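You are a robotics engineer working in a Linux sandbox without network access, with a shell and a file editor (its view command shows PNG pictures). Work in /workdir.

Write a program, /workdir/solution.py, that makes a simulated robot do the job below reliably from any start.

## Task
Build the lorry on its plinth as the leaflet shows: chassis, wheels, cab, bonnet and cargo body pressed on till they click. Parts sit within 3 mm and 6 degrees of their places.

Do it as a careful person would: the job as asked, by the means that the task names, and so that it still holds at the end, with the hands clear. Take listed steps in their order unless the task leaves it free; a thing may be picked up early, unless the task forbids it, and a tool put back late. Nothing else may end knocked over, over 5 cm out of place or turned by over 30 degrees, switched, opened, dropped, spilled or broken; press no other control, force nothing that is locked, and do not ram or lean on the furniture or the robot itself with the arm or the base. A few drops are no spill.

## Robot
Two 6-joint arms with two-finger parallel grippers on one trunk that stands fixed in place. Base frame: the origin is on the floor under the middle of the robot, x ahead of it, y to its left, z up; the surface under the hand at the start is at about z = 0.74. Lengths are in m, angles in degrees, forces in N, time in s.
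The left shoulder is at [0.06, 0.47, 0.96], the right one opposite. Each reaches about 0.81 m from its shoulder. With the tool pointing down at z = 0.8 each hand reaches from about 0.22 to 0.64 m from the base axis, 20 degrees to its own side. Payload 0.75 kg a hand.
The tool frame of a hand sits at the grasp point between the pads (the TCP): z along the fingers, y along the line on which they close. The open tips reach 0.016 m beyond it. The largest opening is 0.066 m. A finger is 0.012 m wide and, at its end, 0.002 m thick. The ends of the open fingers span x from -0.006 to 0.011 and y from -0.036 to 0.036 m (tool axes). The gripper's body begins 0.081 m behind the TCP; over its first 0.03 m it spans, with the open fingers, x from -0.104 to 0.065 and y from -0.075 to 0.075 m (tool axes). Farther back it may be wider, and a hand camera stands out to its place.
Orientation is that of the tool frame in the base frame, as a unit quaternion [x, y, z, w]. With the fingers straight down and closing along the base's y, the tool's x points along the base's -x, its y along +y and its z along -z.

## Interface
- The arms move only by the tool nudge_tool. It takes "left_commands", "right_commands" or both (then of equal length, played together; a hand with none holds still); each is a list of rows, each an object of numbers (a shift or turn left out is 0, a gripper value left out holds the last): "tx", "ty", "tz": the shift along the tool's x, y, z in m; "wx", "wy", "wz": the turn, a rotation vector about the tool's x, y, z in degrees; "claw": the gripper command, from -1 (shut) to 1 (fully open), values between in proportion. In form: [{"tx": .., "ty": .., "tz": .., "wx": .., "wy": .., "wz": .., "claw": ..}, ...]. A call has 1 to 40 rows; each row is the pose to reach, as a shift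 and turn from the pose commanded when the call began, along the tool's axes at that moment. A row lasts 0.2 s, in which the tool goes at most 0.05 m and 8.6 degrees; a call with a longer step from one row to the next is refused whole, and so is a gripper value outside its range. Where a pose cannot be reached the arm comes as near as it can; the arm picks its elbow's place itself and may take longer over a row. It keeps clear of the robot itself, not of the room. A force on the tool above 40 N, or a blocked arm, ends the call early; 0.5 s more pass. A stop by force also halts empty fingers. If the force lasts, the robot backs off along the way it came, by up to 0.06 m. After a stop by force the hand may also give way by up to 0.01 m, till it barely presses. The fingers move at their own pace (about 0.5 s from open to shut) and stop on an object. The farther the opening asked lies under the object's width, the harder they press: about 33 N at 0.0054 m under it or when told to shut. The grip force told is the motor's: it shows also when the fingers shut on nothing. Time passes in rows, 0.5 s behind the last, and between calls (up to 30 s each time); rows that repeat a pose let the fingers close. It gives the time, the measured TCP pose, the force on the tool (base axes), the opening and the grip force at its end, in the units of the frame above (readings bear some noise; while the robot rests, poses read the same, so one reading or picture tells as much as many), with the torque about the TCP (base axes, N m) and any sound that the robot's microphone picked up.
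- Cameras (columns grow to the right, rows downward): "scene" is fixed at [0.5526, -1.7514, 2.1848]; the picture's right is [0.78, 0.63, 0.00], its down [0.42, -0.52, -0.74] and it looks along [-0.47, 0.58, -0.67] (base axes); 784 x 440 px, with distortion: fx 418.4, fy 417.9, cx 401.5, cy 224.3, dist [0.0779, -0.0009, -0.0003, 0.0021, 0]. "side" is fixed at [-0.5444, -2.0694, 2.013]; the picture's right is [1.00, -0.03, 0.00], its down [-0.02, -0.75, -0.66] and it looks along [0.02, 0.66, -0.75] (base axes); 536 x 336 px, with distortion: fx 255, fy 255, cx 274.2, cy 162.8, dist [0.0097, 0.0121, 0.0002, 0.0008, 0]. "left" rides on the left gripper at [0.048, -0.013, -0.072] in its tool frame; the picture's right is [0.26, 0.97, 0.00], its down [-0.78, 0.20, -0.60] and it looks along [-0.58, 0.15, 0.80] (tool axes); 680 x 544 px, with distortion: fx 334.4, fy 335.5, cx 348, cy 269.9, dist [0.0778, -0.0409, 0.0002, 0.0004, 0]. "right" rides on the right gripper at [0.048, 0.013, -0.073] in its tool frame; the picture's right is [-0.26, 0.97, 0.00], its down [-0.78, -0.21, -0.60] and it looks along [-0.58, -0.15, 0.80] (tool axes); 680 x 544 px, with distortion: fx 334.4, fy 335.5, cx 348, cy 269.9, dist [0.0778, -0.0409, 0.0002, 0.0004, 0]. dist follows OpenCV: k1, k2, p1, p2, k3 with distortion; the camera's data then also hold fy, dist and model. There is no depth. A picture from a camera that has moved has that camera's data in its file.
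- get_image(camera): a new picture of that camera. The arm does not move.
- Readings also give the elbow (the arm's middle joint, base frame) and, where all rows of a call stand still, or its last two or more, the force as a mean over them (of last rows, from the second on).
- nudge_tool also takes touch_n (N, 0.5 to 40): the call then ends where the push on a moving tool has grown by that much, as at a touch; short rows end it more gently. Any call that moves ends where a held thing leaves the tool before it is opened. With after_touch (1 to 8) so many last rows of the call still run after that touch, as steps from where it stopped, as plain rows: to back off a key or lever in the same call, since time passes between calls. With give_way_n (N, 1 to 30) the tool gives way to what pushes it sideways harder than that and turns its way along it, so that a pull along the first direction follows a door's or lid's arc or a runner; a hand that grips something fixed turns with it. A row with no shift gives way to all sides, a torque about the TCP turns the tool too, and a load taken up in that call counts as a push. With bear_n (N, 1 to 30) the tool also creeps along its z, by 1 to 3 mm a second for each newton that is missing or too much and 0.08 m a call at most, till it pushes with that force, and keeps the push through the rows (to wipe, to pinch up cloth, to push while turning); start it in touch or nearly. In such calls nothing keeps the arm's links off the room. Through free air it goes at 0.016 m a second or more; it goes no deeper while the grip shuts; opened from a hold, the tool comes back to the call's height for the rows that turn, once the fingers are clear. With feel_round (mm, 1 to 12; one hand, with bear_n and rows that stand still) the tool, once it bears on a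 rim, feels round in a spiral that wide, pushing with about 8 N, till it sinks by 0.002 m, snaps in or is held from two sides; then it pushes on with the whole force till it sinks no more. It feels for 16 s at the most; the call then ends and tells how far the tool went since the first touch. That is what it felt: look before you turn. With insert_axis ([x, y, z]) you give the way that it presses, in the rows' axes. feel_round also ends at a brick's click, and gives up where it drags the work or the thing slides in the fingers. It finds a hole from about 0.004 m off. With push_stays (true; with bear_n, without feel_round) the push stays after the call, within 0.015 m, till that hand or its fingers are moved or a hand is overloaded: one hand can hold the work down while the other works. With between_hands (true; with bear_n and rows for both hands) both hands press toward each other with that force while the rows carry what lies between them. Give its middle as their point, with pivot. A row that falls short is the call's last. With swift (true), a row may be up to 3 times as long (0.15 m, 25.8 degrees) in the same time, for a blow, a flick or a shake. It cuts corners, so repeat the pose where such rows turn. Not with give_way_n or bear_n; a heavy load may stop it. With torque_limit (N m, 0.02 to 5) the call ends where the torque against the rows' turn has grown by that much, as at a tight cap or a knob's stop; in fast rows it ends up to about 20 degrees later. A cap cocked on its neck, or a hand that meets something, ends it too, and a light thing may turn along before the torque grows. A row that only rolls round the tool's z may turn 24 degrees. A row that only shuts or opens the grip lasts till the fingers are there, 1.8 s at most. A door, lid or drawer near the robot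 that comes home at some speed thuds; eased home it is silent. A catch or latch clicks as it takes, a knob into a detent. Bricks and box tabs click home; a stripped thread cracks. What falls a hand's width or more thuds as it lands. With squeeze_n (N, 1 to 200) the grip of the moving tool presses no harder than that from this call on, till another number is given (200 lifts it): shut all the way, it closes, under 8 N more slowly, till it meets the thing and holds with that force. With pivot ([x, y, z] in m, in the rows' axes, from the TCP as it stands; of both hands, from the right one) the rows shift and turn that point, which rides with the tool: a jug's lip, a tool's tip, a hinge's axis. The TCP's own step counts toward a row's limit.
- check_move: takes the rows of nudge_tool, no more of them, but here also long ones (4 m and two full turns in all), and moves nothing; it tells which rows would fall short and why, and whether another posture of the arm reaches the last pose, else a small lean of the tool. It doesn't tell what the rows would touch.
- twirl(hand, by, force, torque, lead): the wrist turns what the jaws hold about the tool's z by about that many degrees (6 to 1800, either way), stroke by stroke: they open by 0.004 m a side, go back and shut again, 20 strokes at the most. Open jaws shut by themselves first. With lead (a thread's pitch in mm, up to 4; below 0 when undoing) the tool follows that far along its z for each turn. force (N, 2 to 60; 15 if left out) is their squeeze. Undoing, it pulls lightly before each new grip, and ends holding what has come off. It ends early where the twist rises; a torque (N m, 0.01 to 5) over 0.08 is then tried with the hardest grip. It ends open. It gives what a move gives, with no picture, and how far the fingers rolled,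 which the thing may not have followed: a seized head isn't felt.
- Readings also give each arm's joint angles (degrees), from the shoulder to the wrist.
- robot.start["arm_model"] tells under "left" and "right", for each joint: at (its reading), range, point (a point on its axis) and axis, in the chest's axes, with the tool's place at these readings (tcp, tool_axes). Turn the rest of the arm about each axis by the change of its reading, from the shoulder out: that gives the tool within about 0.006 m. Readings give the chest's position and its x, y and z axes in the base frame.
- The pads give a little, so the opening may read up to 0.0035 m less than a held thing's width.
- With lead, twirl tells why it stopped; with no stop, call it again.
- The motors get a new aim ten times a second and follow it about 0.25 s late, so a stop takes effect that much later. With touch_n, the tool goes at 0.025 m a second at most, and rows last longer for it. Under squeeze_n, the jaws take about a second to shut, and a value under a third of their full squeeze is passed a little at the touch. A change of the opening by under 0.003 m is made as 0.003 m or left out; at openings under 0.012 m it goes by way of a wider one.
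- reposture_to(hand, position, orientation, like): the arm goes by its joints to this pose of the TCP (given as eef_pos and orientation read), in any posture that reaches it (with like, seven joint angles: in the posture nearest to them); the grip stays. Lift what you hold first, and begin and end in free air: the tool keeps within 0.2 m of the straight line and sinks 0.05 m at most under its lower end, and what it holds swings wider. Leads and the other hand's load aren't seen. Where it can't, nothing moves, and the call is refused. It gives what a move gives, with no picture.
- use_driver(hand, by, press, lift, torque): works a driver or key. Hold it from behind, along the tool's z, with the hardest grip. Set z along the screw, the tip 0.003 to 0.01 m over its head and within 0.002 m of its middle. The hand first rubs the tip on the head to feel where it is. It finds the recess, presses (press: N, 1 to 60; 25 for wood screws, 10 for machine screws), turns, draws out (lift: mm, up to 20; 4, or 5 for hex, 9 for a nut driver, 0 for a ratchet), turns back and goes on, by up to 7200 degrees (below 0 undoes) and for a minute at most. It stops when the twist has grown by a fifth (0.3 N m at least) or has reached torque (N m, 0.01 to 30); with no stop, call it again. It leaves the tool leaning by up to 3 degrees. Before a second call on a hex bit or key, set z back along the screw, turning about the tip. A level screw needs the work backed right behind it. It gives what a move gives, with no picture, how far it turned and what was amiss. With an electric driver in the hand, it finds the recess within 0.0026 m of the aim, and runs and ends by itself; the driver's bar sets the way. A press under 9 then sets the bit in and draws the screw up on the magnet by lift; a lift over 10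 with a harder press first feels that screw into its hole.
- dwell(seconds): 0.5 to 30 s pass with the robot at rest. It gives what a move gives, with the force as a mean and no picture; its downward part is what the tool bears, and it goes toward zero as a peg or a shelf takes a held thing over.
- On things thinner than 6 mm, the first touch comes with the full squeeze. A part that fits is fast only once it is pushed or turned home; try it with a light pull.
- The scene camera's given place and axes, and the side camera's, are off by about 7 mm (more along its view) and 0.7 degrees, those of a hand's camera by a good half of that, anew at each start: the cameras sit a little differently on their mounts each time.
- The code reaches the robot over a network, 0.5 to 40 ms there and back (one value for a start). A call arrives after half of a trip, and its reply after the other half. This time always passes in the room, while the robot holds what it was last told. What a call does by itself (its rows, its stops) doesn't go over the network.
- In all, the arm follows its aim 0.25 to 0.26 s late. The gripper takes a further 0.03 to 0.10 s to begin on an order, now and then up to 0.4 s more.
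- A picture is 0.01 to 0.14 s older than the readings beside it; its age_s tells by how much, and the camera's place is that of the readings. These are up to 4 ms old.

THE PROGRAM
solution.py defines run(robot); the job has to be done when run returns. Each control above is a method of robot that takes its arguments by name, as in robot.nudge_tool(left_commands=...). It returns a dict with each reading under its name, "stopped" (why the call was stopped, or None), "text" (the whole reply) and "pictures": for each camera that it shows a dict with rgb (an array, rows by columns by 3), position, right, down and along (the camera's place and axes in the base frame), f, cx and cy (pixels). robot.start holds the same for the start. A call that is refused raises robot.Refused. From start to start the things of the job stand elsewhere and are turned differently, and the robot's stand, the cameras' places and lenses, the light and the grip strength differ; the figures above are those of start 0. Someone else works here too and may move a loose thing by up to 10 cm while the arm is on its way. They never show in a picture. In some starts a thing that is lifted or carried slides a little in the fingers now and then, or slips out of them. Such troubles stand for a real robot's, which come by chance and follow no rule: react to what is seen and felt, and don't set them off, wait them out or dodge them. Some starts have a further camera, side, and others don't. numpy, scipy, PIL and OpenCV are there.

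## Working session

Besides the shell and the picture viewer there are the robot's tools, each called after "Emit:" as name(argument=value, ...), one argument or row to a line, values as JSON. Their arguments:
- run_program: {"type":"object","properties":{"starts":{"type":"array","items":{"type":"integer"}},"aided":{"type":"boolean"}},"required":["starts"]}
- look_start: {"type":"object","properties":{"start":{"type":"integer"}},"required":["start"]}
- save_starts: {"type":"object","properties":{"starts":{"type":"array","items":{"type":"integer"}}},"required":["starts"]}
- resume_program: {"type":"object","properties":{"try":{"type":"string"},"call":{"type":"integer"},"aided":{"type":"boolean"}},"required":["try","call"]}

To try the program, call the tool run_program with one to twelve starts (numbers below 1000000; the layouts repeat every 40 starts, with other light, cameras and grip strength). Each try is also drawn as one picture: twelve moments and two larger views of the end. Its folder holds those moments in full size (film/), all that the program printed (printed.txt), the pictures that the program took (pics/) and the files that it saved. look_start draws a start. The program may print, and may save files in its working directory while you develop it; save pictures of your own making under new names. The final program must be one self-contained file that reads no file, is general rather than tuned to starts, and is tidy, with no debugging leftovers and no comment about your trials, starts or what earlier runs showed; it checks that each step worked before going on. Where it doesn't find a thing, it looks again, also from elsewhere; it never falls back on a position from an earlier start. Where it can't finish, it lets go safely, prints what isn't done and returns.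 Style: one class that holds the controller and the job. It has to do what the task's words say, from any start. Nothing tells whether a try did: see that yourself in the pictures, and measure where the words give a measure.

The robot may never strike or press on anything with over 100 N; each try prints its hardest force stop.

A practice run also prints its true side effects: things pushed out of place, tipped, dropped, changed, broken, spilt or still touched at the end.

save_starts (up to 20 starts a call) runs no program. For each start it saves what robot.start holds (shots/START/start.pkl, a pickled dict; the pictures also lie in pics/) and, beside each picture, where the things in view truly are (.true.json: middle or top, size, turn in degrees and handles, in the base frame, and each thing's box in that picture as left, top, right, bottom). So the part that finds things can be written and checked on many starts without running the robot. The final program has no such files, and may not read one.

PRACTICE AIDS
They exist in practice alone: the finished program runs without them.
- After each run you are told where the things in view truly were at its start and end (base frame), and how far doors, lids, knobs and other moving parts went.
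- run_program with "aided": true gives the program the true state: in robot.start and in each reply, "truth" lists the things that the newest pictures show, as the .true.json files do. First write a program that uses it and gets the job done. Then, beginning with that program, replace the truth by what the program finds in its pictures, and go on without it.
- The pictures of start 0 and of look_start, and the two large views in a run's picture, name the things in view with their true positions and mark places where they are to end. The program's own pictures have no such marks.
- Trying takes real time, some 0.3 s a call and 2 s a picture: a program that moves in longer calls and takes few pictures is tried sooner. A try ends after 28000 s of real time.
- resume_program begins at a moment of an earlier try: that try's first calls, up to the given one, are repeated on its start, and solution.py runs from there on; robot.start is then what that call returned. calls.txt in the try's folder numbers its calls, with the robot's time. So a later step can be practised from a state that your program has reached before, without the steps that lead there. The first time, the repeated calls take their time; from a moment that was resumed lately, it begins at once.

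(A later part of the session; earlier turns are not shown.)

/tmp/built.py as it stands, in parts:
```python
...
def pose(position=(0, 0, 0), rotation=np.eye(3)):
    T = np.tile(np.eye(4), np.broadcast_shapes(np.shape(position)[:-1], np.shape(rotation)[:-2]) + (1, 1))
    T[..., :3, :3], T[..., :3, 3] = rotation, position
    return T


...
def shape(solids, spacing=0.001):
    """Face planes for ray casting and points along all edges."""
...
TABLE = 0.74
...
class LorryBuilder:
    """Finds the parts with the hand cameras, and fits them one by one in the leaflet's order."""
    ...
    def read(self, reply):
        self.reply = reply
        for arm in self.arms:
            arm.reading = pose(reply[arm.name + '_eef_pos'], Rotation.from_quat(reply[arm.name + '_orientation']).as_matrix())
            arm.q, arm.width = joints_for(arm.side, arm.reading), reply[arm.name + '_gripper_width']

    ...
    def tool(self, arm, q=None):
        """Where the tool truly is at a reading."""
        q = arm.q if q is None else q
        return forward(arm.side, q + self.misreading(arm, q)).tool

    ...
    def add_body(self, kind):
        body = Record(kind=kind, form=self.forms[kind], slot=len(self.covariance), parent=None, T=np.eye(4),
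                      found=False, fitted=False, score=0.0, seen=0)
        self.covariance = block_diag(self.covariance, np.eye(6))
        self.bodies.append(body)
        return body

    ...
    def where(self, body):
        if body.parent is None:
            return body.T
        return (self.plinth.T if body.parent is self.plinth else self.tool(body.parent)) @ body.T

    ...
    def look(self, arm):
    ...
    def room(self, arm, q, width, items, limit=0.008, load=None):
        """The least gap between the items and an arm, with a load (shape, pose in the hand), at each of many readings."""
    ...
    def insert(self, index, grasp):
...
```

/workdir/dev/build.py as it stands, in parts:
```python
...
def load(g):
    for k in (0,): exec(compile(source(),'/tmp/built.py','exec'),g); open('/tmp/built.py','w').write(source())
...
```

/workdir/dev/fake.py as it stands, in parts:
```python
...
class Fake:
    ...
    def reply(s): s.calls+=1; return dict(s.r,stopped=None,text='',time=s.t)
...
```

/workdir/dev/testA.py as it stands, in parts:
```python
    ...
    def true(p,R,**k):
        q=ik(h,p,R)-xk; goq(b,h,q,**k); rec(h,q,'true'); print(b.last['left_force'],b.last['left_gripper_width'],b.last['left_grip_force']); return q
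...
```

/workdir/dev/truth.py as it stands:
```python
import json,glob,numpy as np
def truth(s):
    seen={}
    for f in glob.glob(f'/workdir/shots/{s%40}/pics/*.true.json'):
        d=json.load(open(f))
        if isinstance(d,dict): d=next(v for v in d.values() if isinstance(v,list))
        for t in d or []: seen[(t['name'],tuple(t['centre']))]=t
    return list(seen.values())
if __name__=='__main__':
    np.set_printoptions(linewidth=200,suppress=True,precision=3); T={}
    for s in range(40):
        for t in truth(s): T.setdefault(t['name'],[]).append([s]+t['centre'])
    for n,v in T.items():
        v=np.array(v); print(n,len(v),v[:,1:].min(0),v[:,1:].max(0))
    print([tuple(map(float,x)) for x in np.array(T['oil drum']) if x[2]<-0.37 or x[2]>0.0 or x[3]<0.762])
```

```bash
cd /workdir && cat dev/harness.py dev/t_job.py dev/mk.sh dev/build.py; ls runs/011_start6; cat runs/011_start6/log.txt | cut -c1-260 | tail -70
```

```text
import pickle, time, traceback
np.set_printoptions(precision=1, suppress=True, linewidth=200)
class Logged:
    def __init__(s, robot, log): s.robot, s.log, s.start, s.Refused, s.n, s.t, s.calls = robot, log, robot.start, robot.Refused, 0, 0, []
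    def __getattr__(s, name):
        def call(**k):
            r = getattr(s.robot, name)(**k); s.n += 1
            if name == 'get_image': s.picture = r['pictures'][k['camera']]; return r
            s.t = r.get('time', s.t)
            hands = [h for h in ('left', 'right') if h + '_commands' in k or k.get('hand') == h]
            s.calls.append((s.n, name, k, {a: b for a, b in r.items() if a != 'pictures'}))
            extra = [l for l in r['text'].splitlines() if not l.startswith(('time', 'left', 'right', 'chest'))]
            s.log('  #%d %s %s %s' % (s.n, name[:6], ' '.join('%s n%d %s F%s w%.1f g%.0f' % (h[0], len(k.get(h + '_commands', [])),
                  np.array([k[h + '_commands'][-1][a] * 1e3 for a in ('tx', 'ty', 'tz')]) if h + '_commands' in k else '', np.array(r[h + '_force']), r[h + '_gripper_width'] * 1e3, r[h + '_grip_force']) for h in hands),
                  {a: b for a, b in k.items() if a not in ('left_commands', 'right_commands', 'position', 'orientation', 'like', 'hand')} or '') + ' | '.join(extra))
            return r
        return call
class Dev(LorryBuilder):
    def __init__(s, robot):
        s.file = open('log.txt', 'w'); s.k = 0; s.tag = 'survey'; s.shots = []
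        super().__init__(Logged(robot, s.write))
    def write(s, text): s.file.write(text + '\n'); s.file.flush()
    def note(s, text, v=None):
        s.write('%5.0f %s: %s %s' % (s.robot.t, s.tag, text, '' if v is None else '%s %s' % (v[:3] * 1e3, np.degrees(v[3:]))))
    def snapshot(s):
        return dict(bodies=[(b.kind, b.T.copy(), b.found, None if b.parent is None else getattr(b.parent, 'name', 'plinth')) for b in s.bodies],
                    cal=[a.calibration.copy() for a in s.arms], reply={k: v for k, v in s.reply.items() if k != 'pictures'}, cov=np.float32(s.covariance.diagonal()))
    def look(s, arm):
        view = super().look(arm); s.k += 1; view.k = s.k
        pic = dict(s.robot.picture); pic['rgb'] = cv2.imencode('.jpg', pic['rgb'], [1, 97])[1]
        pickle.dump((arm.name, pic, s.snapshot(), s.tag), open('v%03d.pkl' % s.k, 'wb'))
        return view
    def observe(s, arm, *a, **k):
        before = {id(b): s.where(b) for b in s.bodies}; tool = s.tool(arm)
        view = super().observe(arm, *a, **k)
        items, owners = s.scene(view); im = np.ascontiguousarray((255 * np.clip(view.rgb / 255, 0, 1) ** 0.75).astype(np.uint8)[..., ::-1])
        e = outline(view, items, [i for i, o in enumerate(owners) if o is not None], 4.0)
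        for (u, v), i in zip(e.uv, e.item): im[int(v + .5), int(u + .5)] = (0, 255, 255) if owners[i] is arm.held else (255, 0, 255)
        cv2.putText(im, '%d %s' % (s.k, s.tag), (5, 535), 0, 0.7, (0, 255, 0), 2); cv2.imwrite('ov%03d.jpg' % s.k, im, [1, 92])
        s.write('  look %d tool moved %s ' % (s.k, gap(tool, s.tool(arm))[:3] * 1e3) + ' '.join('%s:%.2f/%d' % (b.kind[:4], b.score, b.seen) for b in s.bodies if b.found and b.seen > 60))
        return view
    def finish(s):
        pickle.dump(s.robot.calls, open('calls.pkl', 'wb'))
def run(robot):
    b = Dev(robot)
    try:
        b.find_parts(b.survey())
        for i in (0, 1, 2, 5, 6, 7, 8, 9, 10):
            b.tag = '%d %s' % (i, STEPS[i][0])
            b.fit(i)
    except Exception:
        b.write(traceback.format_exc()); print(traceback.format_exc()[-300:])
    b.finish()
#!/bin/sh
# builds solution.py = src + harness + given test
cat /workdir/dev/harness.py "$1" > /tmp/t2.py && python3 /workdir/dev/build.py /tmp/t2.py && python3 -m py_compile /workdir/solution.py
import glob,sys
def source(extra=None):
    s=''.join(open(f).read() for f in sorted(glob.glob('/workdir/src/*.py')))
    return s+('\n\n'+open(extra).read() if extra else '')
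def load(g):
    for k in (0,): exec(compile(source(),'/tmp/built.py','exec'),g); open('/tmp/built.py','w').write(source())
if __name__=='__main__':
    open('/workdir/solution.py','w').write(source(sys.argv[1] if len(sys.argv)>1 else None))
calls.pkl
calls.txt
film
film.png
log.txt
ov013.jpg
ov014.jpg
ov015.jpg
ov016.jpg
ov017.jpg
ov018.jpg
ov019.jpg
ov020.jpg
ov021.jpg
ov022.jpg
ov023.jpg
ov024.jpg
ov025.jpg
ov026.jpg
ov027.jpg
pics
printed.txt
solution.py
v001.pkl
v002.pkl
v003.pkl
v004.pkl
v005.pkl
v006.pkl
v007.pkl
v008.pkl
v009.pkl
v010.pkl
v011.pkl
v012.pkl
v013.pkl
v014.pkl
v015.pkl
v016.pkl
v017.pkl
v018.pkl
v019.pkl
v020.pkl
v021.pkl
v022.pkl
v023.pkl
v024.pkl
v025.pkl
v026.pkl
v027.pkl
  #50 nudge_ l n3 [-0.1 -0.1 -0.1] F[ 3.1 -3.1 -1.5] w39.3 g32 
  look 18 tool moved [ 0.1 -0.  -0. ] left:0.75/84 righ:0.44/69 plin:0.84/160 chas:0.65/639 drum:0.34/73
  141 0 chassis: before [ 0.3 -0.5 12.8] [-0.1  0.1  0.1]
  #52 nudge_ l n6 [ 1.6  0.  13.1] F[-3.1  2.7 -0.2] w39.3 g32 
  143 0 chassis: down [-0.5  0.5  2.1] [-0.2 -0.2 -0.1]
  look 19 tool moved [ 0.3 -0.1 -0. ] left:0.73/77 plin:0.85/176 chas:0.66/636
  143 0 chassis: seen [-0.7  0.4  1.9] [-0.1 -0.1  0. ]
  #54 nudge_ l n15 [0. 0. 0.] F[-5.6  6.7  6.9] w39.3 g33 {'bear_n': 8, 'insert_axis': [0.1296, 0.0023, 0.9916]}
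  147 0 chassis: pressed 8  [-0.5  0.2  1.7] [-0.2 -0.1 -0. ]
  #55 nudge_ l n15 [0. 0. 0.] F[-10.    9.4  12.9] w39.3 g33 {'bear_n': 14, 'insert_axis': [0.1295, 0.0043, 0.9916]}
  150 0 chassis: pressed 14  [-0.2  0.1  1.6] [-0.2 -0.2 -0. ]
  #56 nudge_ l n15 [0. 0. 0.] F[-12.   12.3  18.8] w39.3 g33 {'bear_n': 20, 'insert_axis': [0.1315, 0.0044, 0.9913]}
  154 0 chassis: pressed 20  [-0.1  0.1  1.5] [-0.2 -0.2 -0. ]
  #57 nudge_ l n15 [0. 0. 0.] F[-14.8  15.2  27.3] w39.3 g32 {'bear_n': 28, 'insert_axis': [0.1315, 0.0044, 0.9913]}
  157 0 chassis: pressed 28  [ 0.4 -0.1  1.1] [-0.3 -0.4  0.1]
  look 20 tool moved [ 0.  -0.  -0.3] left:0.75/75 plin:0.86/175 chas:0.67/635 drum:0.32/63
  157 0 chassis: seen [-0.6  0.1  1.5] [ 0.1 -0.1  0.2]
  #59 nudge_ l n2 [0. 0. 0.] F[ 1.2 -1.8  1.8] w52.2 g0 
  #60 nudge_ l n6 [  0.1  -1.4 -32. ] F[-0.7  1.  -0.5] w52.2 g0 
  look 21 tool moved [ 0.1 -0.   0.1] left:0.72/90 righ:0.47/61 plin:0.86/189 chas:0.68/639
  160 0 chassis: result [-1.1  0.2  2.1] [ 0.4  0.1 -0.3]
  #62 nudge_ l n4 [ -1.    0.3 -22. ] F[-1.8  3.  -1.6] w52.2 g0 
  162 1 wheel: plan left 0.8 False [11.4 -0.   5.1] [-135.3   -0.   118.7]
  #63 nudge_ l n2 [0. 0. 0.] F[ 0.2 -0.5  0.2] w66.0 g0 
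  #64 nudge_ l n22 [148.  393.2   0.4] F[ 0.2  1.  -1.1] w66.0 g0 
  look 22 tool moved [-0.3 -0.4  0.1] left:0.75/472 whee:0.63/375 whee:0.62/247 radi:0.54/76
  #66 nudge_ l n3 [ 0.6 -0.8 24.6] F[ 2.   0.6 -0.4] w66.0 g0 
  #67 nudge_ l n4 [ 0.2  0.1 -0.3] F[ 1.1 -0.1  0.4] w66.0 g0 
  #68 nudge_ l n4 [-0.1 -0.3 -0.5] F[ 1.8  0.4 -0.1] w66.0 g0 
  #69 nudge_ l n4 [-0.1 -0.4 -0.5] F[ 0.4 -0.8  1.5] w66.0 g0 
  look 23 tool moved [-0.2 -0.1  0.1] left:0.74/402 whee:0.41/415 whee:0.63/123 radi:0.55/109
  #71 nudge_ l n3 [ 0.1 -1.  19.3] F[ 2.4  0.2 -0.6] w66.0 g0 
  #72 nudge_ l n4 [ 0.   0.5 -0.1] F[-0.8 -1.1  0.5] w66.0 g0 
  #73 nudge_ l n4 [-0.1 -0.3 -0.4] F[-0.7 -0.3  1.2] w66.0 g0 
  #74 nudge_ l n4 [ 0.   0.1 -0.3] F[-1.2  0.4  0.9] w66.0 g0 
  look 24 tool moved [-0.1 -0.1 -0. ] left:0.73/328 whee:0.39/424 whee:0.55/85 radi:0.55/117
  #76 nudge_ l n4 [-0.  -0.4 -0.4] F[ 0.4 -0.5  0.8] w66.0 g0 
  #77 nudge_ l n4 [ 0.  -0.2 -0.4] F[0.5 0.5 0.7] w66.0 g0 
  #78 nudge_ l n4 [-0.   0.2 -0.3] F[-1.  -0.6  0.7] w66.0 g0 
  #79 nudge_ l n4 [-0.   0.1 -0.3] F[0.1 0.  0.3] w66.0 g0 
  #80 nudge_ l n2 [0. 0. 0.] F[-0.5 -0.8  1.2] w47.7 g33 
  #81 nudge_ l n5 [ -0.3  -4.6 -14.2] F[0.4 0.8 0. ] w47.7 g33 
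  #82 nudge_ l n22 [318.6 -39.7  45.7] F[-6.3  5.1 19.5] w47.7 g33 
  look 25 tool moved [0.2 1.5 0.6] left:0.84/62 plin:0.83/86 chas:0.41/298 whee:0.60/451 engi:0.68/100
  #84 nudge_ l n4 [12.5 -2.9  2.3] F[-1.3  3.1 12.4] w47.7 g33 
  #85 nudge_ l n3 [ 0.4  0.3 -0.3] F[-1.5  0.9 15.2] w47.7 g33 
  #86 nudge_ l n3 [ 0.1  0.  -0.4] F[-0.4  0.4  8. ] w47.7 g33 
  #87 nudge_ l n3 [ 0.1  0.  -0.4] F[-0.1  0.6  6. ] w47.7 g33 
  look 26 tool moved [-0.5  0.4  0.7] left:0.77/65 chas:0.45/309 whee:0.58/434 engi:0.68/103
  #89 nudge_ l n3 [ 0.6 -0.2 -0.9] F[-4.   2.4  7.3] w47.7 g33 
  #90 nudge_ l n3 [ 0.   0.2 -0.4] F[-0.2  2.2  4.2] w47.7 g32 
  #91 nudge_ l n3 [-0.2  0.4 -0.3] F[-3.6  2.  11.8] w47.7 g33 
  #92 nudge_ l n3 [ 0.2 -0.  -0.5] F[-4.   2.1  5.8] w47.7 g33 
  look 27 tool moved [-0.3  0.2  0.3] left:0.80/63 chas:0.46/291 whee:0.57/438 engi:0.65/118
  204 1 wheel: before [-3.2  2.8 16.3] [-0.2 -0.  -0.8]
  #94 nudge_ l n8 [18.  -1.4  0.4] F[0.  0.4 7.4] w47.7 g33 stops so far: 1, the hardest at 40 N | stopped in row 6 (left hand): the force on the tool passed its limit at 40 N (the readings are from after the stop); the commanded pose is now the measured one
Traceback (most recent call last):
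  File "solution.py", line 1404, in run
    b.fit(i)
    ~~~~~^^^
  File "solution.py", line 1352, in fit
    self.insert(index, grasp)
    ~~~~~~~~~~~^^^^^^^^^^^^^^
  File "solution.py", line 1315, in insert
    self.follow(arm, self.line(arm, target(-0.001)), 0.12, learn=False)
    ~~~~~~~~~~~^^^^^^^^^^^^^^^^^^^^^^^^^^^^^^^^^^^^^^^^^^^^^^^^^^^^^^^^
  File "solution.py", line 1031, in follow
    raise Setback(self.reply['stopped'])
<run_path>.Setback: stopped in row 6 (left hand): the force on the tool passed its limit at 40 N (the readings are from after the stop); the commanded pose is now the measured one
```

```bash
cd /workdir && python3 - <<'E'
import cv2,numpy as np
ims=[cv2.imread('runs/011_start6/ov%03d.jpg'%k) for k in (22,24,25,27)]
cv2.imwrite('/tmp/a.png',np.vstack([np.hstack(ims[:2]),np.hstack(ims[2:])]))
E
tail -42 runs/011_start28/log.txt | cut -c1-200
```

```text
  160 0 chassis: result [-1.3  0.1  2.1] [ 0.2 -0.   0.1]
  #63 nudge_ l n4 [ -0.4   2.5 -28.5] F[ 0.7 -0.6  0. ] w51.4 g0 
  162 1 wheel: plan left 1.4 False [-11.4   0.    5.1] [ 0.  97.5  0. ]
  #64 nudge_ l n2 [0. 0. 0.] F[ 0.9 -3.1  0. ] w66.0 g0 
  #65 nudge_ l n25 [139.2 406.3  40.5] F[-0.7  0.  -0.5] w66.0 g0 
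  look 22 tool moved [-0.2 -0.5 -0.2] left:0.68/390 whee:0.52/358 whee:0.54/273 bonn:0.64/149 seat:0.59/87
  #67 nudge_ l n3 [ 1.  -0.9 25.8] F[-0.8 -0.5  2.3] w66.0 g0 
  #68 nudge_ l n4 [-0.1  0.1 -0.1] F[0.5 0.3 0.7] w66.0 g0 
  #69 nudge_ l n4 [-0.1 -0.  -0.3] F[-0.4 -0.1 -0.5] w66.0 g0 
  #70 nudge_ l n4 [-0.1 -0.  -0.3] F[-0.1 -0.7  0.5] w66.0 g0 
  look 23 tool moved [-0.2  0.9  0.4] left:0.67/347 whee:0.47/389 whee:0.52/130 bonn:0.59/143 seat:0.61/95
  #72 nudge_ l n3 [ 1.  -2.1 19.3] F[-6.7  3.  27.1] w63.8 g0 
  #73 nudge_ l n4 [ 0.2  0.5 -0. ] F[-4.8  1.7 17.4] w64.3 g0 
  #74 nudge_ l n4 [ 0.1  0.3 -0.1] F[-6.3  0.5 19.6] w64.3 g0 
  #75 nudge_ l n4 [ 0.1 -0.  -0.3] F[-4.4  2.4 13.8] w64.8 g0 
  look 24 tool moved [-0.1  0.5  0. ] left:0.70/335 whee:0.43/407 whee:0.41/90 bonn:0.67/144 seat:0.06/94
  #77 nudge_ l n4 [ 0.1 -0.5 -0.7] F[-4.2  3.7 16.2] w65.0 g0 
  #78 nudge_ l n4 [ 0.   0.1 -0.2] F[-3.1  3.4 13.8] w65.3 g0 
  #79 nudge_ l n4 [ 0.   0.1 -0.2] F[-3.7  3.5  9.2] w65.5 g0 
  #80 nudge_ l n4 [ 0.   0.1 -0.2] F[-1.3  1.9  6.2] w65.5 g0 
  #81 nudge_ l n2 [0. 0. 0.] F[-1.4  1.6 11.2] w48.0 g28 
  #82 nudge_ l n5 [ -0.7   0.8 -16.3] F[0.5 0.4 1.1] w48.0 g28 
  #83 nudge_ l n24 [334.4 -41.4  32.6] F[-4.8  6.  15.7] w48.0 g28 
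  look 25 tool moved [0.1 1.1 0.9] left:0.79/78 plin:0.85/97 chas:0.46/327 whee:0.60/449
  #85 nudge_ l n3 [11.7 -1.7  4.3] F[ 0.2 -1.   1.3] w48.0 g28 stops so far: 1, the hardest at 40 N | stopped in row 3 (left hand): the force on the tool passed its limit at 40 N (the readings are fro
Traceback (most recent call last):
  File "solution.py", line 1404, in run
    b.fit(i)
    ~~~~~^^^
  File "solution.py", line 1352, in fit
    self.insert(index, grasp)
    ~~~~~~~~~~~^^^^^^^^^^^^^^
  File "solution.py", line 1312, in insert
    self.settle(arm, target(depth + 0.003), 0.0005)
    ~~~~~~~~~~~^^^^^^^^^^^^^^^^^^^^^^^^^^^^^^^^^^^^
  File "solution.py", line 1048, in settle
    self.follow(arm, self.line(arm, T), 0.4)
    ~~~~~~~~~~~^^^^^^^^^^^^^^^^^^^^^^^^^^^^^
  File "solution.py", line 1031, in follow
    raise Setback(self.reply['stopped'])
<run_path>.Setback: stopped in row 3 (left hand): the force on the tool passed its limit at 40 N (the readings are from after the stop); the commanded pose is now the measured one
```

View /tmp/a.png

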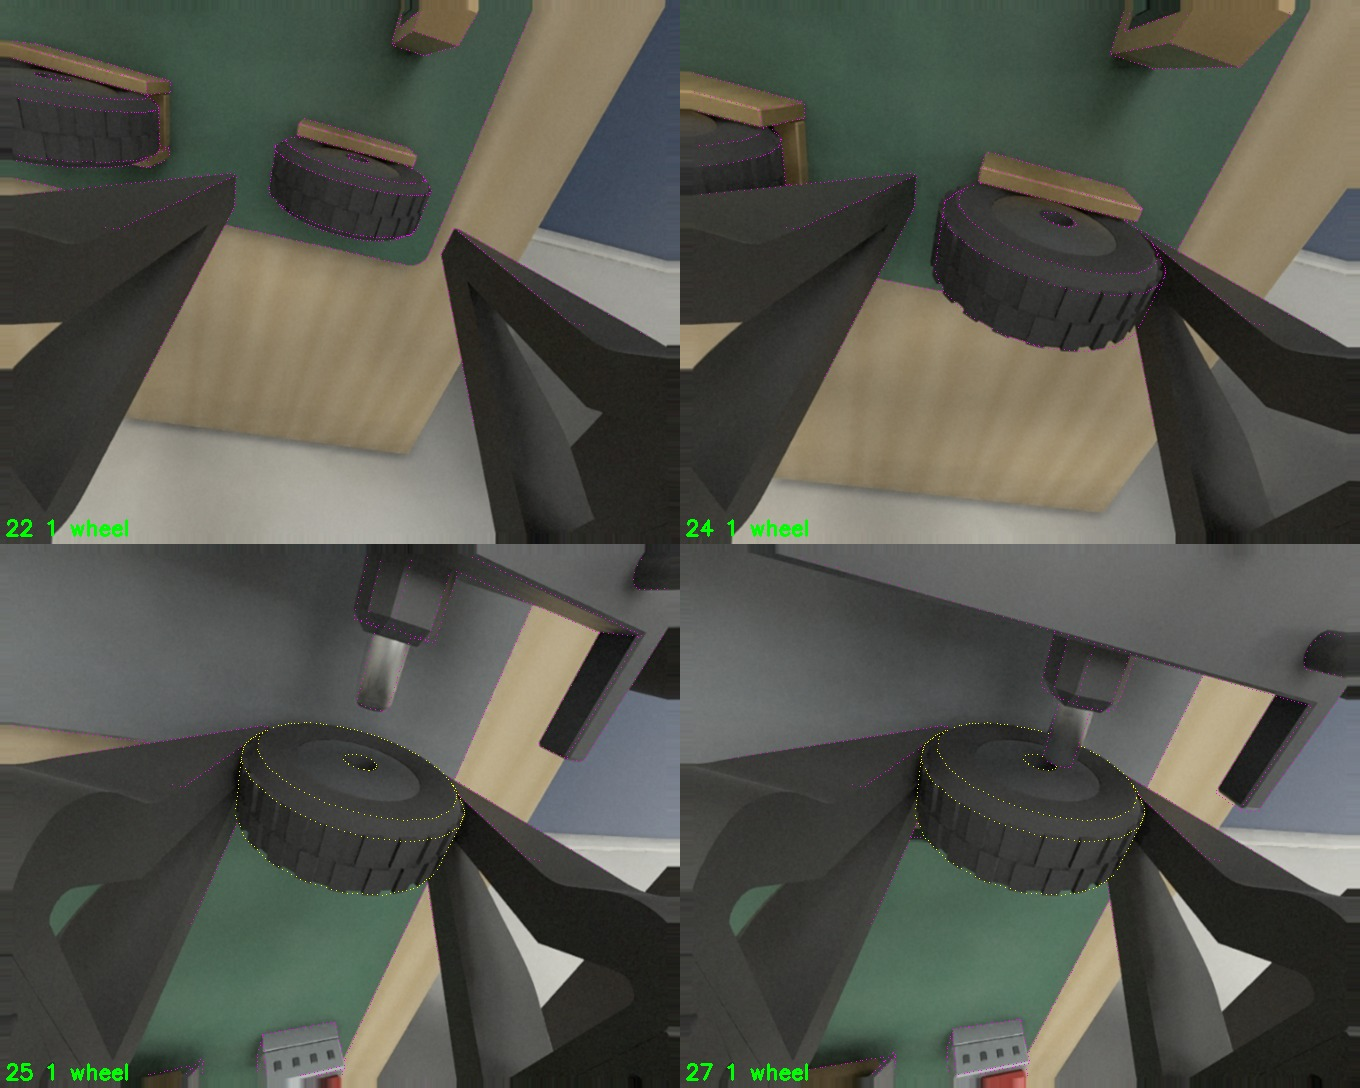

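```bash
cd /workdir && cat dev/replay.py && cat runs/011_start6/printed.txt | head -30 && ls runs/011_start6/film runs/011_start6/pics | head -40; python3 - <<'E'
import pickle
c=pickle.load(open('runs/011_start6/calls.pkl','rb'))
for n,name,k,r in c:
    if n in (57,82): print(r['text']); print(list(r))
E
```

```text
"""offline: rebuild the survey state from a run's raw.pkl"""
import pickle,glob,os,sys,time
sys.path.insert(0,'/workdir/dev')
import build; build.load(globals())
from truth import truth
np.set_printoptions(precision=2,suppress=True,linewidth=200)
RUNS={int(d.split('start')[1]):d for d in sorted(glob.glob('/workdir/runs/009_start*')+glob.glob('/workdir/runs/01[0-3]_start*')) if os.path.exists(d+'/raw.pkl')}
def replay(start,folder=None):
    raw=pickle.load(open((folder or RUNS[start])+'/raw.pkl','rb'))
    class R:
        start=raw[0][2]
        def get_image(s,camera):
            c,p,r=raw.pop(0); assert c==camera; b.read(r); return {'pictures':{c:p}}
    b=LorryBuilder(R()); b.face=lambda *a,**k:None; b.park=lambda *a,**k:None
    return b,b.survey()
def overlay(b,view,scale=1,only=None,crop=None):
    items,owners=b.scene(view)
    im=cv2.resize(np.clip(view.rgb,0,255).astype(np.uint8),None,fx=scale,fy=scale,interpolation=cv2.INTER_CUBIC)
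    ch=[i for i,o in enumerate(owners) if o is not None and (only is None or any(o is x for x in only))]
    if ch:
        e=outline(view,items,ch,2.0)
        for u,v in (e.uv+.5)*scale-.5: cv2.circle(im,(int(round(u)),int(round(v))),0,(255,0,255),-1)
    return im
def sheet(ims,cols,name):
    h=max(i.shape[0] for i in ims); w=max(i.shape[1] for i in ims)
    ims=[cv2.copyMakeBorder(i,0,h-i.shape[0],0,w-i.shape[1],0) for i in ims]
    ims+= [np.zeros_like(ims[0])]*(-len(ims)%cols)
    cv2.imwrite(name,np.vstack([np.hstack(ims[k:k+cols]) for k in range(0,len(ims),cols)])[...,::-1])
def crop(b,view,body,size=300,dots=True,pad=1.25):
    P=apply(inverse(b.camera(view))@b.where(body),np.vstack(body.form.corners)); uv=pixels(view,P); c=(uv.min(0)+uv.max(0))/2; h=np.ptp(uv,axis=0).max()/2*pad+4
    k=size/(2*h); M=np.array([[k,0,-k*(c[0]-h)],[0,k,-k*(c[1]-h)]]); im=cv2.warpAffine(view.rgb,M,(size,size),flags=cv2.INTER_CUBIC)
    im=(255*np.clip(im/255,0,1)**0.7).astype(np.uint8); items,owners=b.scene(view)
    if dots:
        e=outline(view,items,[i for i,o in enumerate(owners) if o is body],max(1.0,5/k))
        for u,v in e.uv@M[:,:2].T+M[:,2]: cv2.circle(im,(int(round(u)),int(round(v))),1,(255,0,255),-1)
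    return im
def state(s):
    """survey state with the parts found (cached)"""
    f=f'/workdir/dev/cache/state{s}.pkl'; os.makedirs('/workdir/dev/cache',exist_ok=True)
    if not os.path.exists(f):
        b,views=replay(s); b.parts=[b.add_body(k) for k,*_ in STEPS]
        for p,T in zip(b.parts,pickle.load(open(f'/tmp/found{s}.pkl','rb'))): p.T,p.found=T,True
        pickle.dump(dict(T=[x.T for x in b.bodies],cal=[a.calibration for a in b.arms],reply=b.reply),open(f,'wb'))
    d=pickle.load(open(f,'rb'))
    class R: start=d['reply']
    b=LorryBuilder(R())
    for k,T in zip(['left mat','right mat','plinth']+[x[0] for x in STEPS],d['T']): x=b.add_body(k); x.T,x.found=T,True
    b.mats,b.plinth,b.parts=b.bodies[:2],b.bodies[2],b.bodies[3:]
    for a,c in zip(b.arms,d['cal']): a.calibration=c
    b.table,b.leaflet=((form,pose((b.mats[0].T[0,3],0,TABLE))) for form,_ in (b.table,b.leaflet))
    return b
^^^^^^^^^^^^^^^^^^^^^^^^^^^^^^^^^^^
  File "solution.py", line 1031, in follow
    raise Setback(self.reply['stopped'])
<run_path>.Setback: stopped in row 6 (left hand): the force on the tool passed its limit at 40 N (the readings are from after the stop); the commanded pose is now the measured one

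runs/011_start6/film:
00_0s.png
01_18s.png
02_37s.png
03_50s.png
04_67s.png
05_86s.png
06_117s.png
07_133s.png
08_150s.png
09_171s.png
10_190s.png
11_206s.png

runs/011_start6/pics:
000_left.json
000_left.png
000_right.json
000_right.png
000_scene.json
000_scene.png
000_side.json
000_side.png
005_left.json
005_left.png
008_left.json
008_left.png
012_left.json
012_left.png
015_left.json
015_left.png
017_left.json
017_left.png
020_left.json
020_left.png
024_right.json
024_right.png
027_right.json
027_right.png
031_right.json
time: 157.2
left_eef_pos: [0.4609, 0.0641, 0.8049]
left_orientation: [0.044, 0.997, 0.0, 0.066]
left_force: [-14.8, 15.2, 27.3]
left_mean force: [-16.27, 15.85, 26.5]
left_ft_torque: [0.48, 0.37, 0.06]
left_gripper_width: 0.0393
left_grip_force: 32.5
left_joint angles: [47.2, 50.5, 0.0, 59.3, -5.8, 64.9, 44.3]
left_elbow: [0.2429, 0.272, 1.1049]
right_eef_pos: [0.3154, -0.4695, 1.0305]
right_orientation: [0.0, 0.999, 0.001, 0.038]
right_force: [-0.3, 0.1, -1.3]
right_mean force: [0.05, 0.03, -0.08]
right_ft_torque: [0.01, -0.01, -0.01]
right_gripper_width: 0.066
right_grip_force: 0.1
right_joint angles: [0.1, -22.2, 0.0, 118.0, 0.1, 79.9, 0.0]
right_elbow: [0.0019, -0.47, 1.26]
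left joints allow a turn about the tool's z of: [220.0, -130.0]
chest position: [-0.0006, 0.0004, 0.9601]
chest axes: [[1.0, 0.0, 0.0008], [0.0, 1.0, -0.0003], [-0.0008, 0.0003, 1.0]]
['stopped', 'text', 'time', 'left_eef_pos', 'left_orientation', 'left_force', 'left_mean force', 'left_ft_torque', 'left_gripper_width', 'left_grip_force', 'left_joint angles', 'left_elbow', 'right_eef_pos', 'right_orientation', 'right_force', 'right_mean force', 'right_ft_torque', 'right_gripper_width', 'right_grip_force', 'right_joint angles', 'right_elbow', "left joints allow a turn about the tool's z of", 'chest position', 'chest axes']
time: 194.7
left_eef_pos: [0.3621, 0.1378, 0.7743]
left_orientation: [-0.671, 0.727, 0.043, -0.137]
left_force: [-6.3, 5.1, 19.5]
left_ft_torque: [0.19, -0.08, 0.14]
left_gripper_width: 0.0477
left_grip_force: 32.6
left_joint angles: [41.0, 39.2, 0.0, 89.9, 17.8, 58.9, 116.0]
left_elbow: [0.238, 0.3149, 1.1552]
right_eef_pos: [0.3154, -0.4695, 1.0306]
right_orientation: [0.0, 0.999, 0.001, 0.038]
right_force: [0.0, 0.5, 0.2]
right_ft_torque: [-0.02, -0.04, -0.02]
right_gripper_width: 0.066
right_grip_force: 0.1
right_joint angles: [0.1, -22.2, 0.0, 118.0, 0.1, 79.9, 0.0]
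right_elbow: [0.0019, -0.47, 1.26]
left joints allow a turn about the tool's z of: [290.0, -60.0]
chest position: [-0.0004, -0.0, 0.9599]
chest axes: [[1.0, 0.0, 0.0005], [0.0, 1.0, -0.0001], [-0.0005, 0.0001, 1.0]]
['stopped', 'text', 'time', 'left_eef_pos', 'left_orientation', 'left_force', 'left_ft_torque', 'left_gripper_width', 'left_grip_force', 'left_joint angles', 'left_elbow', 'right_eef_pos', 'right_orientation', 'right_force', 'right_ft_torque', 'right_gripper_width', 'right_grip_force', 'right_joint angles', 'right_elbow', "left joints allow a turn about the tool's z of", 'chest position', 'chest axes']
```

```bash
cd /workdir && cat > dev/snap.py <<'E'
"""offline: load a logged view (vNNN.pkl) with the state that the program had before it"""
from replay import *
_B={}
def load(folder,k):
    name,pic,snap,tag=pickle.load(open(f'/workdir/runs/{folder}/v{k:03d}.pkl','rb'))
    pic=dict(pic); pic['rgb']=cv2.imdecode(pic['rgb'],1)
    class R:
        start=snap['reply']
        def get_image(s,camera): return {'pictures':{camera:pic}}
    if 'b' not in _B: _B['b']=LorryBuilder(R())
    b=_B['b']; b.robot=R(); b.read(R.start); b.bodies=[]; b.covariance=np.eye(36)
    for a in b.arms: a.held=None
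    for kind,T,found,parent in snap['bodies']:
        x=b.add_body(kind); x.T,x.found=T.copy(),found
        x.parent=None if parent is None else b.bodies[2] if parent=='plinth' else getattr(b,parent)
        if parent in('left','right'): x.parent.held=x
    b.mats,b.plinth,b.parts=b.bodies[:2],b.bodies[2] if len(b.bodies)>2 else None,b.bodies[3:]
    b.covariance=np.float64(snap['cov']); b.covariance=np.diag(b.covariance) if b.covariance.ndim==1 else b.covariance
    for a,c in zip(b.arms,snap['cal']): a.calibration=c.copy()
    b.table,b.leaflet=((form,pose((b.mats[0].T[0,3],0,TABLE))) for form,_ in (b.table,b.leaflet))
    arm=getattr(b,name)
    return b,arm,b.look(arm),tag
E
cat > /tmp/q.py <<'E'
import sys; sys.path.insert(0,'/workdir/dev')
from snap import *
for f,ks in (('011_start6',(24,25,26,27)),('011_start28',(23,24,25)),('011_start5',(25,26,27,28))):
  for k in ks:
    b,arm,v,tag=load(f,k)
    w=b.parts[1]; T=b.where(w)
    print(f,k,tag,'wheel mid',T[:3,3]*1e3,'axis',T[:3,2],'tool',b.tool(arm)[:3,3]*1e3,b.tool(arm)[:3,2],'read',arm.reading[:3,3]*1e3,'F',b.reply['left_force'])
    gaps={}
    for nm,it in [('table',b.table),('plat',b.platform)]+[(x.kind,(x.form,b.where(x))) for x in b.bodies if x is not w]:
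        g=b.room(arm,arm.q[None],arm.width,[it],0.02,arm.held and (arm.held.form,arm.held.T))[0]
        if g<0.02: gaps[nm]=round(g*1e3,1)
    print('   ',gaps)
E
OMP_NUM_THREADS=1 python3 /tmp/q.py
```

```text
011_start6 24 1 wheel wheel mid [344.31 454.61 774.46] axis [-0.01  1.    0.02] tool [348.22 461.73 766.66] [ 0.   -0.11 -0.99] read [347.  459.6 767.2] F [-1.2, 0.4, 0.9]
    {'table': np.float64(10.8), 'left mat': np.float64(3.0), 'wheel': np.float64(3.3)}
011_start6 25 1 wheel wheel mid [367.1  132.64 778.85] axis [ 0.01  1.   -0.  ] tool [365.92 138.98 774.09] [-0.25 -0.12 -0.96] read [362.1 137.8 774.3] F [-6.3, 5.1, 19.5]
    {'table': np.float64(12.3), 'left mat': np.float64(17.1), 'plinth': np.float64(0.5), 'chassis': np.float64(12.7)}
011_start6 26 1 wheel wheel mid [372.   119.23 780.37] axis [ 0.02  1.   -0.01] tool [370.57 124.88 773.66] [-0.22 -0.09 -0.97] read [368.3 124.  774. ] F [-0.1, 0.6, 6.0]
    {'table': np.float64(12.5), 'plinth': np.float64(0.6), 'chassis': np.float64(-0.1)}
011_start6 27 1 wheel wheel mid [369.6  121.71 779.74] axis [0.01 1.   0.01] tool [368.14 127.44 773.1 ] [-0.23 -0.08 -0.97] read [366.4 126.1 774.1] F [-4.0, 2.1, 5.8]
    {'table': np.float64(11.9), 'plinth': np.float64(-0.0), 'chassis': np.float64(2.4)}
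011_start28 23 1 wheel wheel mid [244.41 453.   774.23] axis [-0.01  1.    0.01] tool [256.47 462.35 786.2 ] [-0.24 -0.11 -0.97] read [254.4 463.8 786.5] F [-0.1, -0.7, 0.5]
    {'left mat': np.float64(13.5), 'wheel': np.float64(1.1), 'bonnet': np.float64(16.1), 'seat': np.float64(0.2)}
011_start28 24 1 wheel wheel mid [244.87 453.25 774.19] axis [-0.01  1.    0.01] tool [252.36 459.98 771.32] [-0.25 -0.11 -0.96] read [251.4 461.  771.8] F [-4.4, 2.4, 13.8]
    {'table': np.float64(7.5), 'plat': np.float64(17.7), 'left mat': np.float64(-0.4), 'wheel': np.float64(-2.6), 'bonnet': np.float64(9.9), 'steering': np.float64(19.4), 'seat': np.float64(-4.6)}
011_start28 25 1 wheel wheel mid [275.62 120.47 775.14] axis [-0.  1. -0.] tool [275.15 127.01 773.38] [-0.25 -0.13 -0.96] read [270.3 128.  771.3] F [-4.8, 6.0, 15.7]
    {'table': np.float64(9.1), 'plinth': np.float64(-2.6), 'chassis': np.float64(13.4)}
011_start5 25 1 wheel wheel mid [306.33 182.5  784.35] axis [0.07 1.   0.01] tool [309.73 189.57 795.29] [-0.27 -0.23 -0.94] read [310.6 186.5 799. ] F [0.2, -1.7, -1.4]
    {'table': np.float64(18.3), 'left mat': np.float64(19.5), 'plinth': np.float64(6.3), 'chassis': np.float64(14.2)}
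011_start5 26 1 wheel wheel mid [305.74 171.11 782.68] axis [0.07 1.   0.  ] tool [309.19 177.5  794.  ] [-0.27 -0.25 -0.93] read [310.5 174.7 798. ] F [0.1, -0.1, -1.2]
    {'table': np.float64(16.7), 'plinth': np.float64(4.7), 'chassis': np.float64(2.9)}
011_start5 27 1 wheel wheel mid [305.49 171.09 782.69] axis [0.07 1.   0.  ] tool [308.98 177.47 794.05] [-0.27 -0.25 -0.93] read [310.5 174.7 798. ] F [0.1, -0.1, -1.2]
    {'table': np.float64(16.7), 'plinth': np.float64(4.7), 'chassis': np.float64(2.9)}
011_start5 28 1 wheel wheel mid [305.18 157.06 782.24] axis [0.07 1.   0.01] tool [308.73 163.39 793.65] [-0.27 -0.24 -0.93] read [310.3 160.7 797.6] F [-1.3, 5.8, 1.2]
    {'table': np.float64(16.2), 'plinth': np.float64(4.2), 'chassis': np.float64(-0.4)}
```

```bash
cd /workdir && python3 - <<'E'
import pickle
for s in (5,6,28):
    c=pickle.load(open(f'runs/011_start{s}/calls.pkl','rb'))
    keys=set()
    for n,name,k,r in c:
        for l in r['text'].splitlines():
            key=l.split(':')[0]
            if key not in keys and n>3: print(s,n,l[:200])
            keys.add(key)
E
grep -n "chassis:\|wheel:\|bear_n" runs/011_start28/log.txt runs/011_start5/log.txt | cut -c1-330
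```

```text
5 17 right joints allow a turn about the tool's z of: [170.0, -180.0]
5 31 left_mean force: [-0.07, 0.15, 0.16]
5 31 right_mean force: [0.19, -0.05, -0.06]
5 56 the left tool went since the first touch: [-0.0002, 0.0003, -0.0066]
5 56 stopped in row 2 (left hand): it sank and bears again, or is held from two sides; the commanded pose is now the measured one
5 93 left hand out of reach, approached as far as the arm can: row 3 (row 3: joint 2 at its end (1 is at the shoulder); short by 0.018 m and 0.0 degrees)
5 93 stops so far: 1, the hardest at 59 N
5 93 stopped in row 3 (left hand): the force on the tool passed its limit at 59 N (the readings are from after the stop); the commanded pose is now the measured one
6 17 right joints allow a turn about the tool's z of: [170.0, -180.0]
6 31 left_mean force: [0.13, 0.36, 0.26]
6 31 right_mean force: [0.22, 0.23, 0.06]
6 94 stops so far: 1, the hardest at 40 N
6 94 stopped in row 6 (left hand): the force on the tool passed its limit at 40 N (the readings are from after the stop); the commanded pose is now the measured one
28 17 right joints allow a turn about the tool's z of: [170.0, -180.0]
28 31 left_mean force: [0.07, 0.18, -0.13]
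28 31 right_mean force: [-0.03, 0.0, -0.03]
28 85 stops so far: 1, the hardest at 40 N
28 85 stopped in row 3 (left hand): the force on the tool passed its limit at 40 N (the readings are from after the stop); the commanded pose is now the measured one
runs/011_start28/log.txt:19:   85 0 chassis: plan left 0.3 False [-0.4  0.  30. ] [  0. 180.   0.]
runs/011_start28/log.txt:42:  141 0 chassis: before [-0.4  0.4 11.1] [0.1 0.2 0. ]
runs/011_start28/log.txt:44:  143 0 chassis: down [-0.6 -0.7  1.4] [-0.  0. -0.]
runs/011_start28/log.txt:46:  143 0 chassis: seen [-0.5 -0.6  1.4] [ 0.  -0.2 -0. ]
runs/011_start28/log.txt:47:  #55 nudge_ l n15 [0. 0. 0.] F[-1.8  1.2  6.4] w39.4 g28 {'bear_n': 8, 'insert_axis': [-0.0035, -0.0062, 1.0]}
runs/011_start28/log.txt:48:  146 0 chassis: pressed 8  [-0.5 -0.6  1.4] [ 0.  -0.2 -0. ]
runs/011_start28/log.txt:49:  #56 nudge_ l n15 [0. 0. 0.] F[-4.7  4.6 14.3] w39.4 g28 {'bear_n': 14, 'insert_axis': [-0.0035, -0.0062, 1.0]}
runs/011_start28/log.txt:50:  150 0 chassis: pressed 14  [-0.4 -0.7  1.3] [-0.1 -0.3 -0. ]
runs/011_start28/log.txt:51:  #57 nudge_ l n15 [0. 0. 0.] F[-6.7  7.6 20.3] w39.4 g28 {'bear_n': 20, 'insert_axis': [-0.0014, -0.0042, 1.0]}
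runs/011_start28/log.txt:52:  154 0 chassis: pressed 20  [-0.2 -0.9  1.2] [-0.3 -0.4 -0.1]
runs/011_start28/log.txt:53:  #58 nudge_ l n15 [0. 0. 0.] F[-11.6  14.3  27.7] w39.4 g28 {'bear_n': 28, 'insert_axis': [0.0007, -0.0002, 1.0]}
runs/011_start28/log.txt:54:  157 0 chassis: pressed 28  [ 0.1 -1.1  1. ] [-0.6 -0.7 -0.1]
runs/011_start28/log.txt:56:  157 0 chassis: seen [-0.8 -0.9  1. ] [-0.4 -0.2 -0.1]
runs/011_start28/log.txt:60:  160 0 chassis: result [-1.3  0.1  2.1] [ 0.2 -0.   0.1]
runs/011_start28/log.txt:62:  162 1 wheel: plan left 1.4 False [-11.4   0.    5.1] [ 0.  97.5  0. ]
runs/011_start5/log.txt:19:   87 0 chassis: plan left 0.3 False [-0.4  0.  30. ] [  0. 180.   0.]
runs/011_start5/log.txt:43:  143 0 chassis: before [ 0.3 -0.4 11.7] [-0.2 -0.1 -0.1]
runs/011_start5/log.txt:45:  145 0 chassis: down [1.2 0.  8.1] [-0.2 -0.3 -0.1]
runs/011_start5/log.txt:47:  145 0 chassis: seen [ 0.9 -0.1  8.3] [-0.1 -0.2 -0.1]
runs/011_start5/log.txt:48:  #56 nudge_ l n2 [0. 0. 0.] F[-0.5 -1.3  5.2] w39.2 g33 {'bear_n': 8, 'insert_axis': [0.0071, -0.0015, 1.0], 'feel_round': 4}the left tool went since the first touch: [-0.0002, 0.0003, -0.0066] | stopped in row 2 (left hand): it sank and bears again, or is held from two sides; the commanded pose is no
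runs/011_start5/log.txt:49:  152 0 chassis: felt [0.3 0.4 1.7] [-0.1 -0.1 -0. ]
runs/011_start5/log.txt:50:  #57 nudge_ l n15 [0. 0. 0.] F[-1.1  2.2  7.5] w39.2 g33 {'bear_n': 8, 'insert_axis': [0.0067, -0.0011, 1.0]}
runs/011_start5/log.txt:51:  155 0 chassis: pressed 8  [0.4 0.3 1.6] [-0.2 -0.1 -0. ]
runs/011_start5/log.txt:52:  #58 nudge_ l n15 [0. 0. 0.] F[-4.4  6.  14.8] w39.2 g33 {'bear_n': 14, 'insert_axis': [0.0067, 0.0009, 1.0]}
runs/011_start5/log.txt:53:  159 0 chassis: pressed 14  [0.6 0.3 1.6] [-0.2 -0.4 -0. ]
runs/011_start5/log.txt:54:  #59 nudge_ l n15 [0. 0. 0.] F[-7.   9.  19.4] w39.2 g33 {'bear_n': 20, 'insert_axis': [0.0107, 0.0009, 0.9999]}
runs/011_start5/log.txt:55:  162 0 chassis: pressed 20  [0.8 0.2 1.5] [-0.2 -0.5 -0. ]
runs/011_start5/log.txt:56:  #60 nudge_ l n15 [0. 0. 0.] F[-11.3  12.7  26.5] w39.2 g33 {'bear_n': 28, 'insert_axis': [0.0127, 0.0009, 0.9999]}
runs/011_start5/log.txt:57:  166 0 chassis: pressed 28  [0.9 0.1 1.3] [-0.3 -0.6 -0. ]
runs/011_start5/log.txt:59:  166 0 chassis: seen [-0.4  0.2  1.5] [-0.2 -0.1  0. ]
runs/011_start5/log.txt:63:  169 0 chassis: result [-1.3  0.2  2.1] [ 0.4 -0.   0. ]
runs/011_start5/log.txt:65:  171 1 wheel: plan left 1.0 False [-10.7   0.    6.6] [  0. 105.   0.]
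runs/011_start5/log.txt:85:  200 1 wheel: before [ 0.4  0.2 16.4] [ 0.  -0.2 -0.1]
runs/011_start5/log.txt:87:  203 1 wheel: down [ 0.7 -0.7  2.4] [-0.3 -0.4  0.3]
runs/011_start5/log.txt:89:  203 1 wheel: seen [ 1.3 -0.5  2.8] [-0.4 -0.6  0.3]
runs/011_start5/log.txt:90:  #87 nudge_ l n15 [0. 0. 0.] F[-6.1 10.2 -0.8] w50.4 g32 {'bear_n': 8, 'insert_axis': [0.9661, 0.0041, 0.2583]}
runs/011_start5/log.txt:91:  206 1 wheel: pressed 8  [-0.1  0.2 -1.5] [-0.3 -0.8  0.2]
runs/011_start5/log.txt:92:  #88 nudge_ l n15 [0. 0. 0.] F[-6.6 12.7  2. ] w50.4 g33 {'bear_n': 14, 'insert_axis': [0.9672, 0.0025, 0.254]}
runs/011_start5/log.txt:93:  210 1 wheel: pressed 14  [ -1.9  -1.3 -28.9] [-1.2 -0.8  0.3]
runs/011_start5/log.txt:94:  #89 nudge_ l n15 [0. 0. 0.] F[-5.7 17.4  1.7] w50.4 g33 {'bear_n': 20, 'insert_axis': [0.967, 0.0181, 0.2541]}
runs/011_start5/log.txt:95:  214 1 wheel: pressed 20  [ -2.7  -7.3 -74. ] [-2.5 -1.1  0.1]
runs/011_start5/log.txt:96:  #90 nudge_ l n15 [0. 0. 0.] F[-3.4 15.7 -2.7] w50.8 g33 {'bear_n': 28, 'insert_axis': [0.9675, 0.0405, 0.2498]}
runs/011_start5/log.txt:97:  217 1 wheel: pressed 28  [  -5.1  -12.7 -154.1] [-4.3 -1.2 -0.1]
runs/011_start5/log.txt:99:  217 1 wheel: seen [  -5.1  -12.6 -154.1] [-4.3 -1.2 -0.1]
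```

```bash
cd /workdir && ls runs/006_start3 runs/006_start3/pics | head -60; python3 - <<'E'
import json
d=json.load(open('/workdir/shots/0/pics/000_scene.true.json'))
print(json.dumps(d)[:3500])
E
```

```text
runs/006_start3:
calls.txt
film
film.png
log.pkl
pics
printed.txt
solution.py

runs/006_start3/pics:
000_left.json
000_left.png
000_right.json
000_right.png
000_scene.json
000_scene.png
000_side.json
000_side.png
004_left.json
004_left.png
006_left.json
006_left.png
009_left.json
009_left.png
011_left.json
011_left.png
013_left.json
013_left.png
016_left.json
016_left.png
018_left.json
018_left.png
020_left.json
020_left.png
022_left.json
022_left.png
025_left.json
025_left.png
027_left.json
027_left.png
030_left.json
030_left.png
035_right.json
035_right.png
037_right.json
037_right.png
040_right.json
040_right.png
042_right.json
042_right.png
045_right.json
045_right.png
047_right.json
047_right.png
{"time_s": 0.0, "things": [{"name": "slate plinth", "centre": [0.505, 0.102, 0.768], "size": [0.144, 0.31, 0.057], "yaw": -92.0, "tilt": 0, "foot_top_z": [0.74, 0.797], "box": [597, 216, 678, 264]}, {"name": "lorry engine", "centre": [0.388, 0.367, 0.765], "size": [0.026, 0.044, 0.035], "yaw": -90.0, "tilt": 0, "foot_top_z": [0.748, 0.783], "box": [623, 195, 635, 204]}, {"name": "lorry radiator", "centre": [0.382, 0.437, 0.77], "size": [0.044, 0.012, 0.044], "yaw": -90.0, "tilt": 0, "foot_top_z": [0.748, 0.792], "box": [629, 186, 637, 196]}, {"name": "lorry seat", "centre": [0.558, 0.507, 0.77], "size": [0.026, 0.024, 0.044], "yaw": -90.0, "tilt": 0, "foot_top_z": [0.748, 0.792], "box": [669, 194, 679, 202]}, {"name": "lorry seat", "centre": [0.558, 0.445, 0.77], "size": [0.026, 0.024, 0.044], "yaw": -90.0, "tilt": 0, "foot_top_z": [0.748, 0.792], "box": [666, 200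, 675, 209]}, {"name": "steering column", "centre": [0.471, 0.552, 0.759], "size": [0.023, 0.023, 0.039], "yaw": -15.0, "tilt": 0, "foot_top_z": [0.74, 0.779]}, {"name": "lorry windscreen", "centre": [0.635, -0.176, 0.767], "size": [0.084, 0.004, 0.038], "yaw": -85.0, "tilt": 0, "foot_top_z": [0.748, 0.786], "box": [646, 275, 655, 294]}, {"name": "cab roof", "centre": [0.602, -0.057, 0.756], "size": [0.092, 0.058, 0.016], "yaw": -85.0, "tilt": 0, "foot_top_z": [0.748, 0.764], "box": [639, 257, 658, 276]}, {"name": "lorry fuel tank", "centre": [0.632, 0.493, 0.763], "size": [0.056, 0.02, 0.031], "yaw": -90.0, "tilt": 0, "foot_top_z": [0.748, 0.779], "box": [686, 200, 694, 209]}, {"name": "oil drum", "centre": [0.504, -0.059, 0.769], "size": [0.028, 0.028, 0.042], "yaw": -134.0, "tilt": 0, "foot_top_z": [0.748, 0.79], "box": [621, 249, 632, 259]}, {"name": "oil drum", "centre": [0.339, -0.225, 0.769], "size": [0.028, 0.028, 0.042], "yaw": -103.0, "tilt": 0, "foot_top_z": [0.748, 0.79], "box": [570, 253, 581, 264]}, {"name": "tailgate", "centre": [0.593, -0.18, 0.761], "size": [0.092, 0.004, 0.026], "yaw": -85.0, "tilt": 0, "foot_top_z": [0.748, 0.774], "box": [635, 272, 643, 290]}, {"name": "lorry chassis", "centre": [0.508, 0.267, 0.764], "size": [0.088, 0.288, 0.032], "yaw": -90.0, "tilt": 0, "foot_top_z": [0.748, 0.78], "box": [615, 201, 684, 233]}, {"name": "lorry cab", "centre": [0.628, 0.385, 0.787], "size": [0.092, 0.06, 0.079], "yaw": -90.0, "tilt": 0, "foot_top_z": [0.748, 0.827], "box": [672, 204, 697, 226]}, {"name": "lorry bonnet", "centre": [0.477, 0.401, 0.773], "size": [0.104, 0.07, 0.05], "yaw": -90.0, "tilt": 0, "foot_top_z": [0.748, 0.798], "box": [640, 194, 661, 212]}, {"name": "cargo body", "centre": [0.397, -0.078, 0.772], "size": [0.1, 0.12, 0.048], "yaw":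 -85.0, "tilt": 0, "foot_top_z": [0.748, 0.796], "box": [583, 231, 618, 258]}]}
```

```bash
cd /workdir && ls start0 start0/pics; python3 - <<'E'
import cv2
a=cv2.imread('/workdir/runs/011_start5/film.png'); print(a.shape)
cv2.imwrite('/tmp/a.png',a[a.shape[0]*3//5:])
E
```

```text
start0:
pics

start0/pics:
000_left.json
000_left.png
000_right.json
000_right.png
000_scene.json
000_scene.png
000_side.json
000_side.png
(1000, 1280, 3)
```

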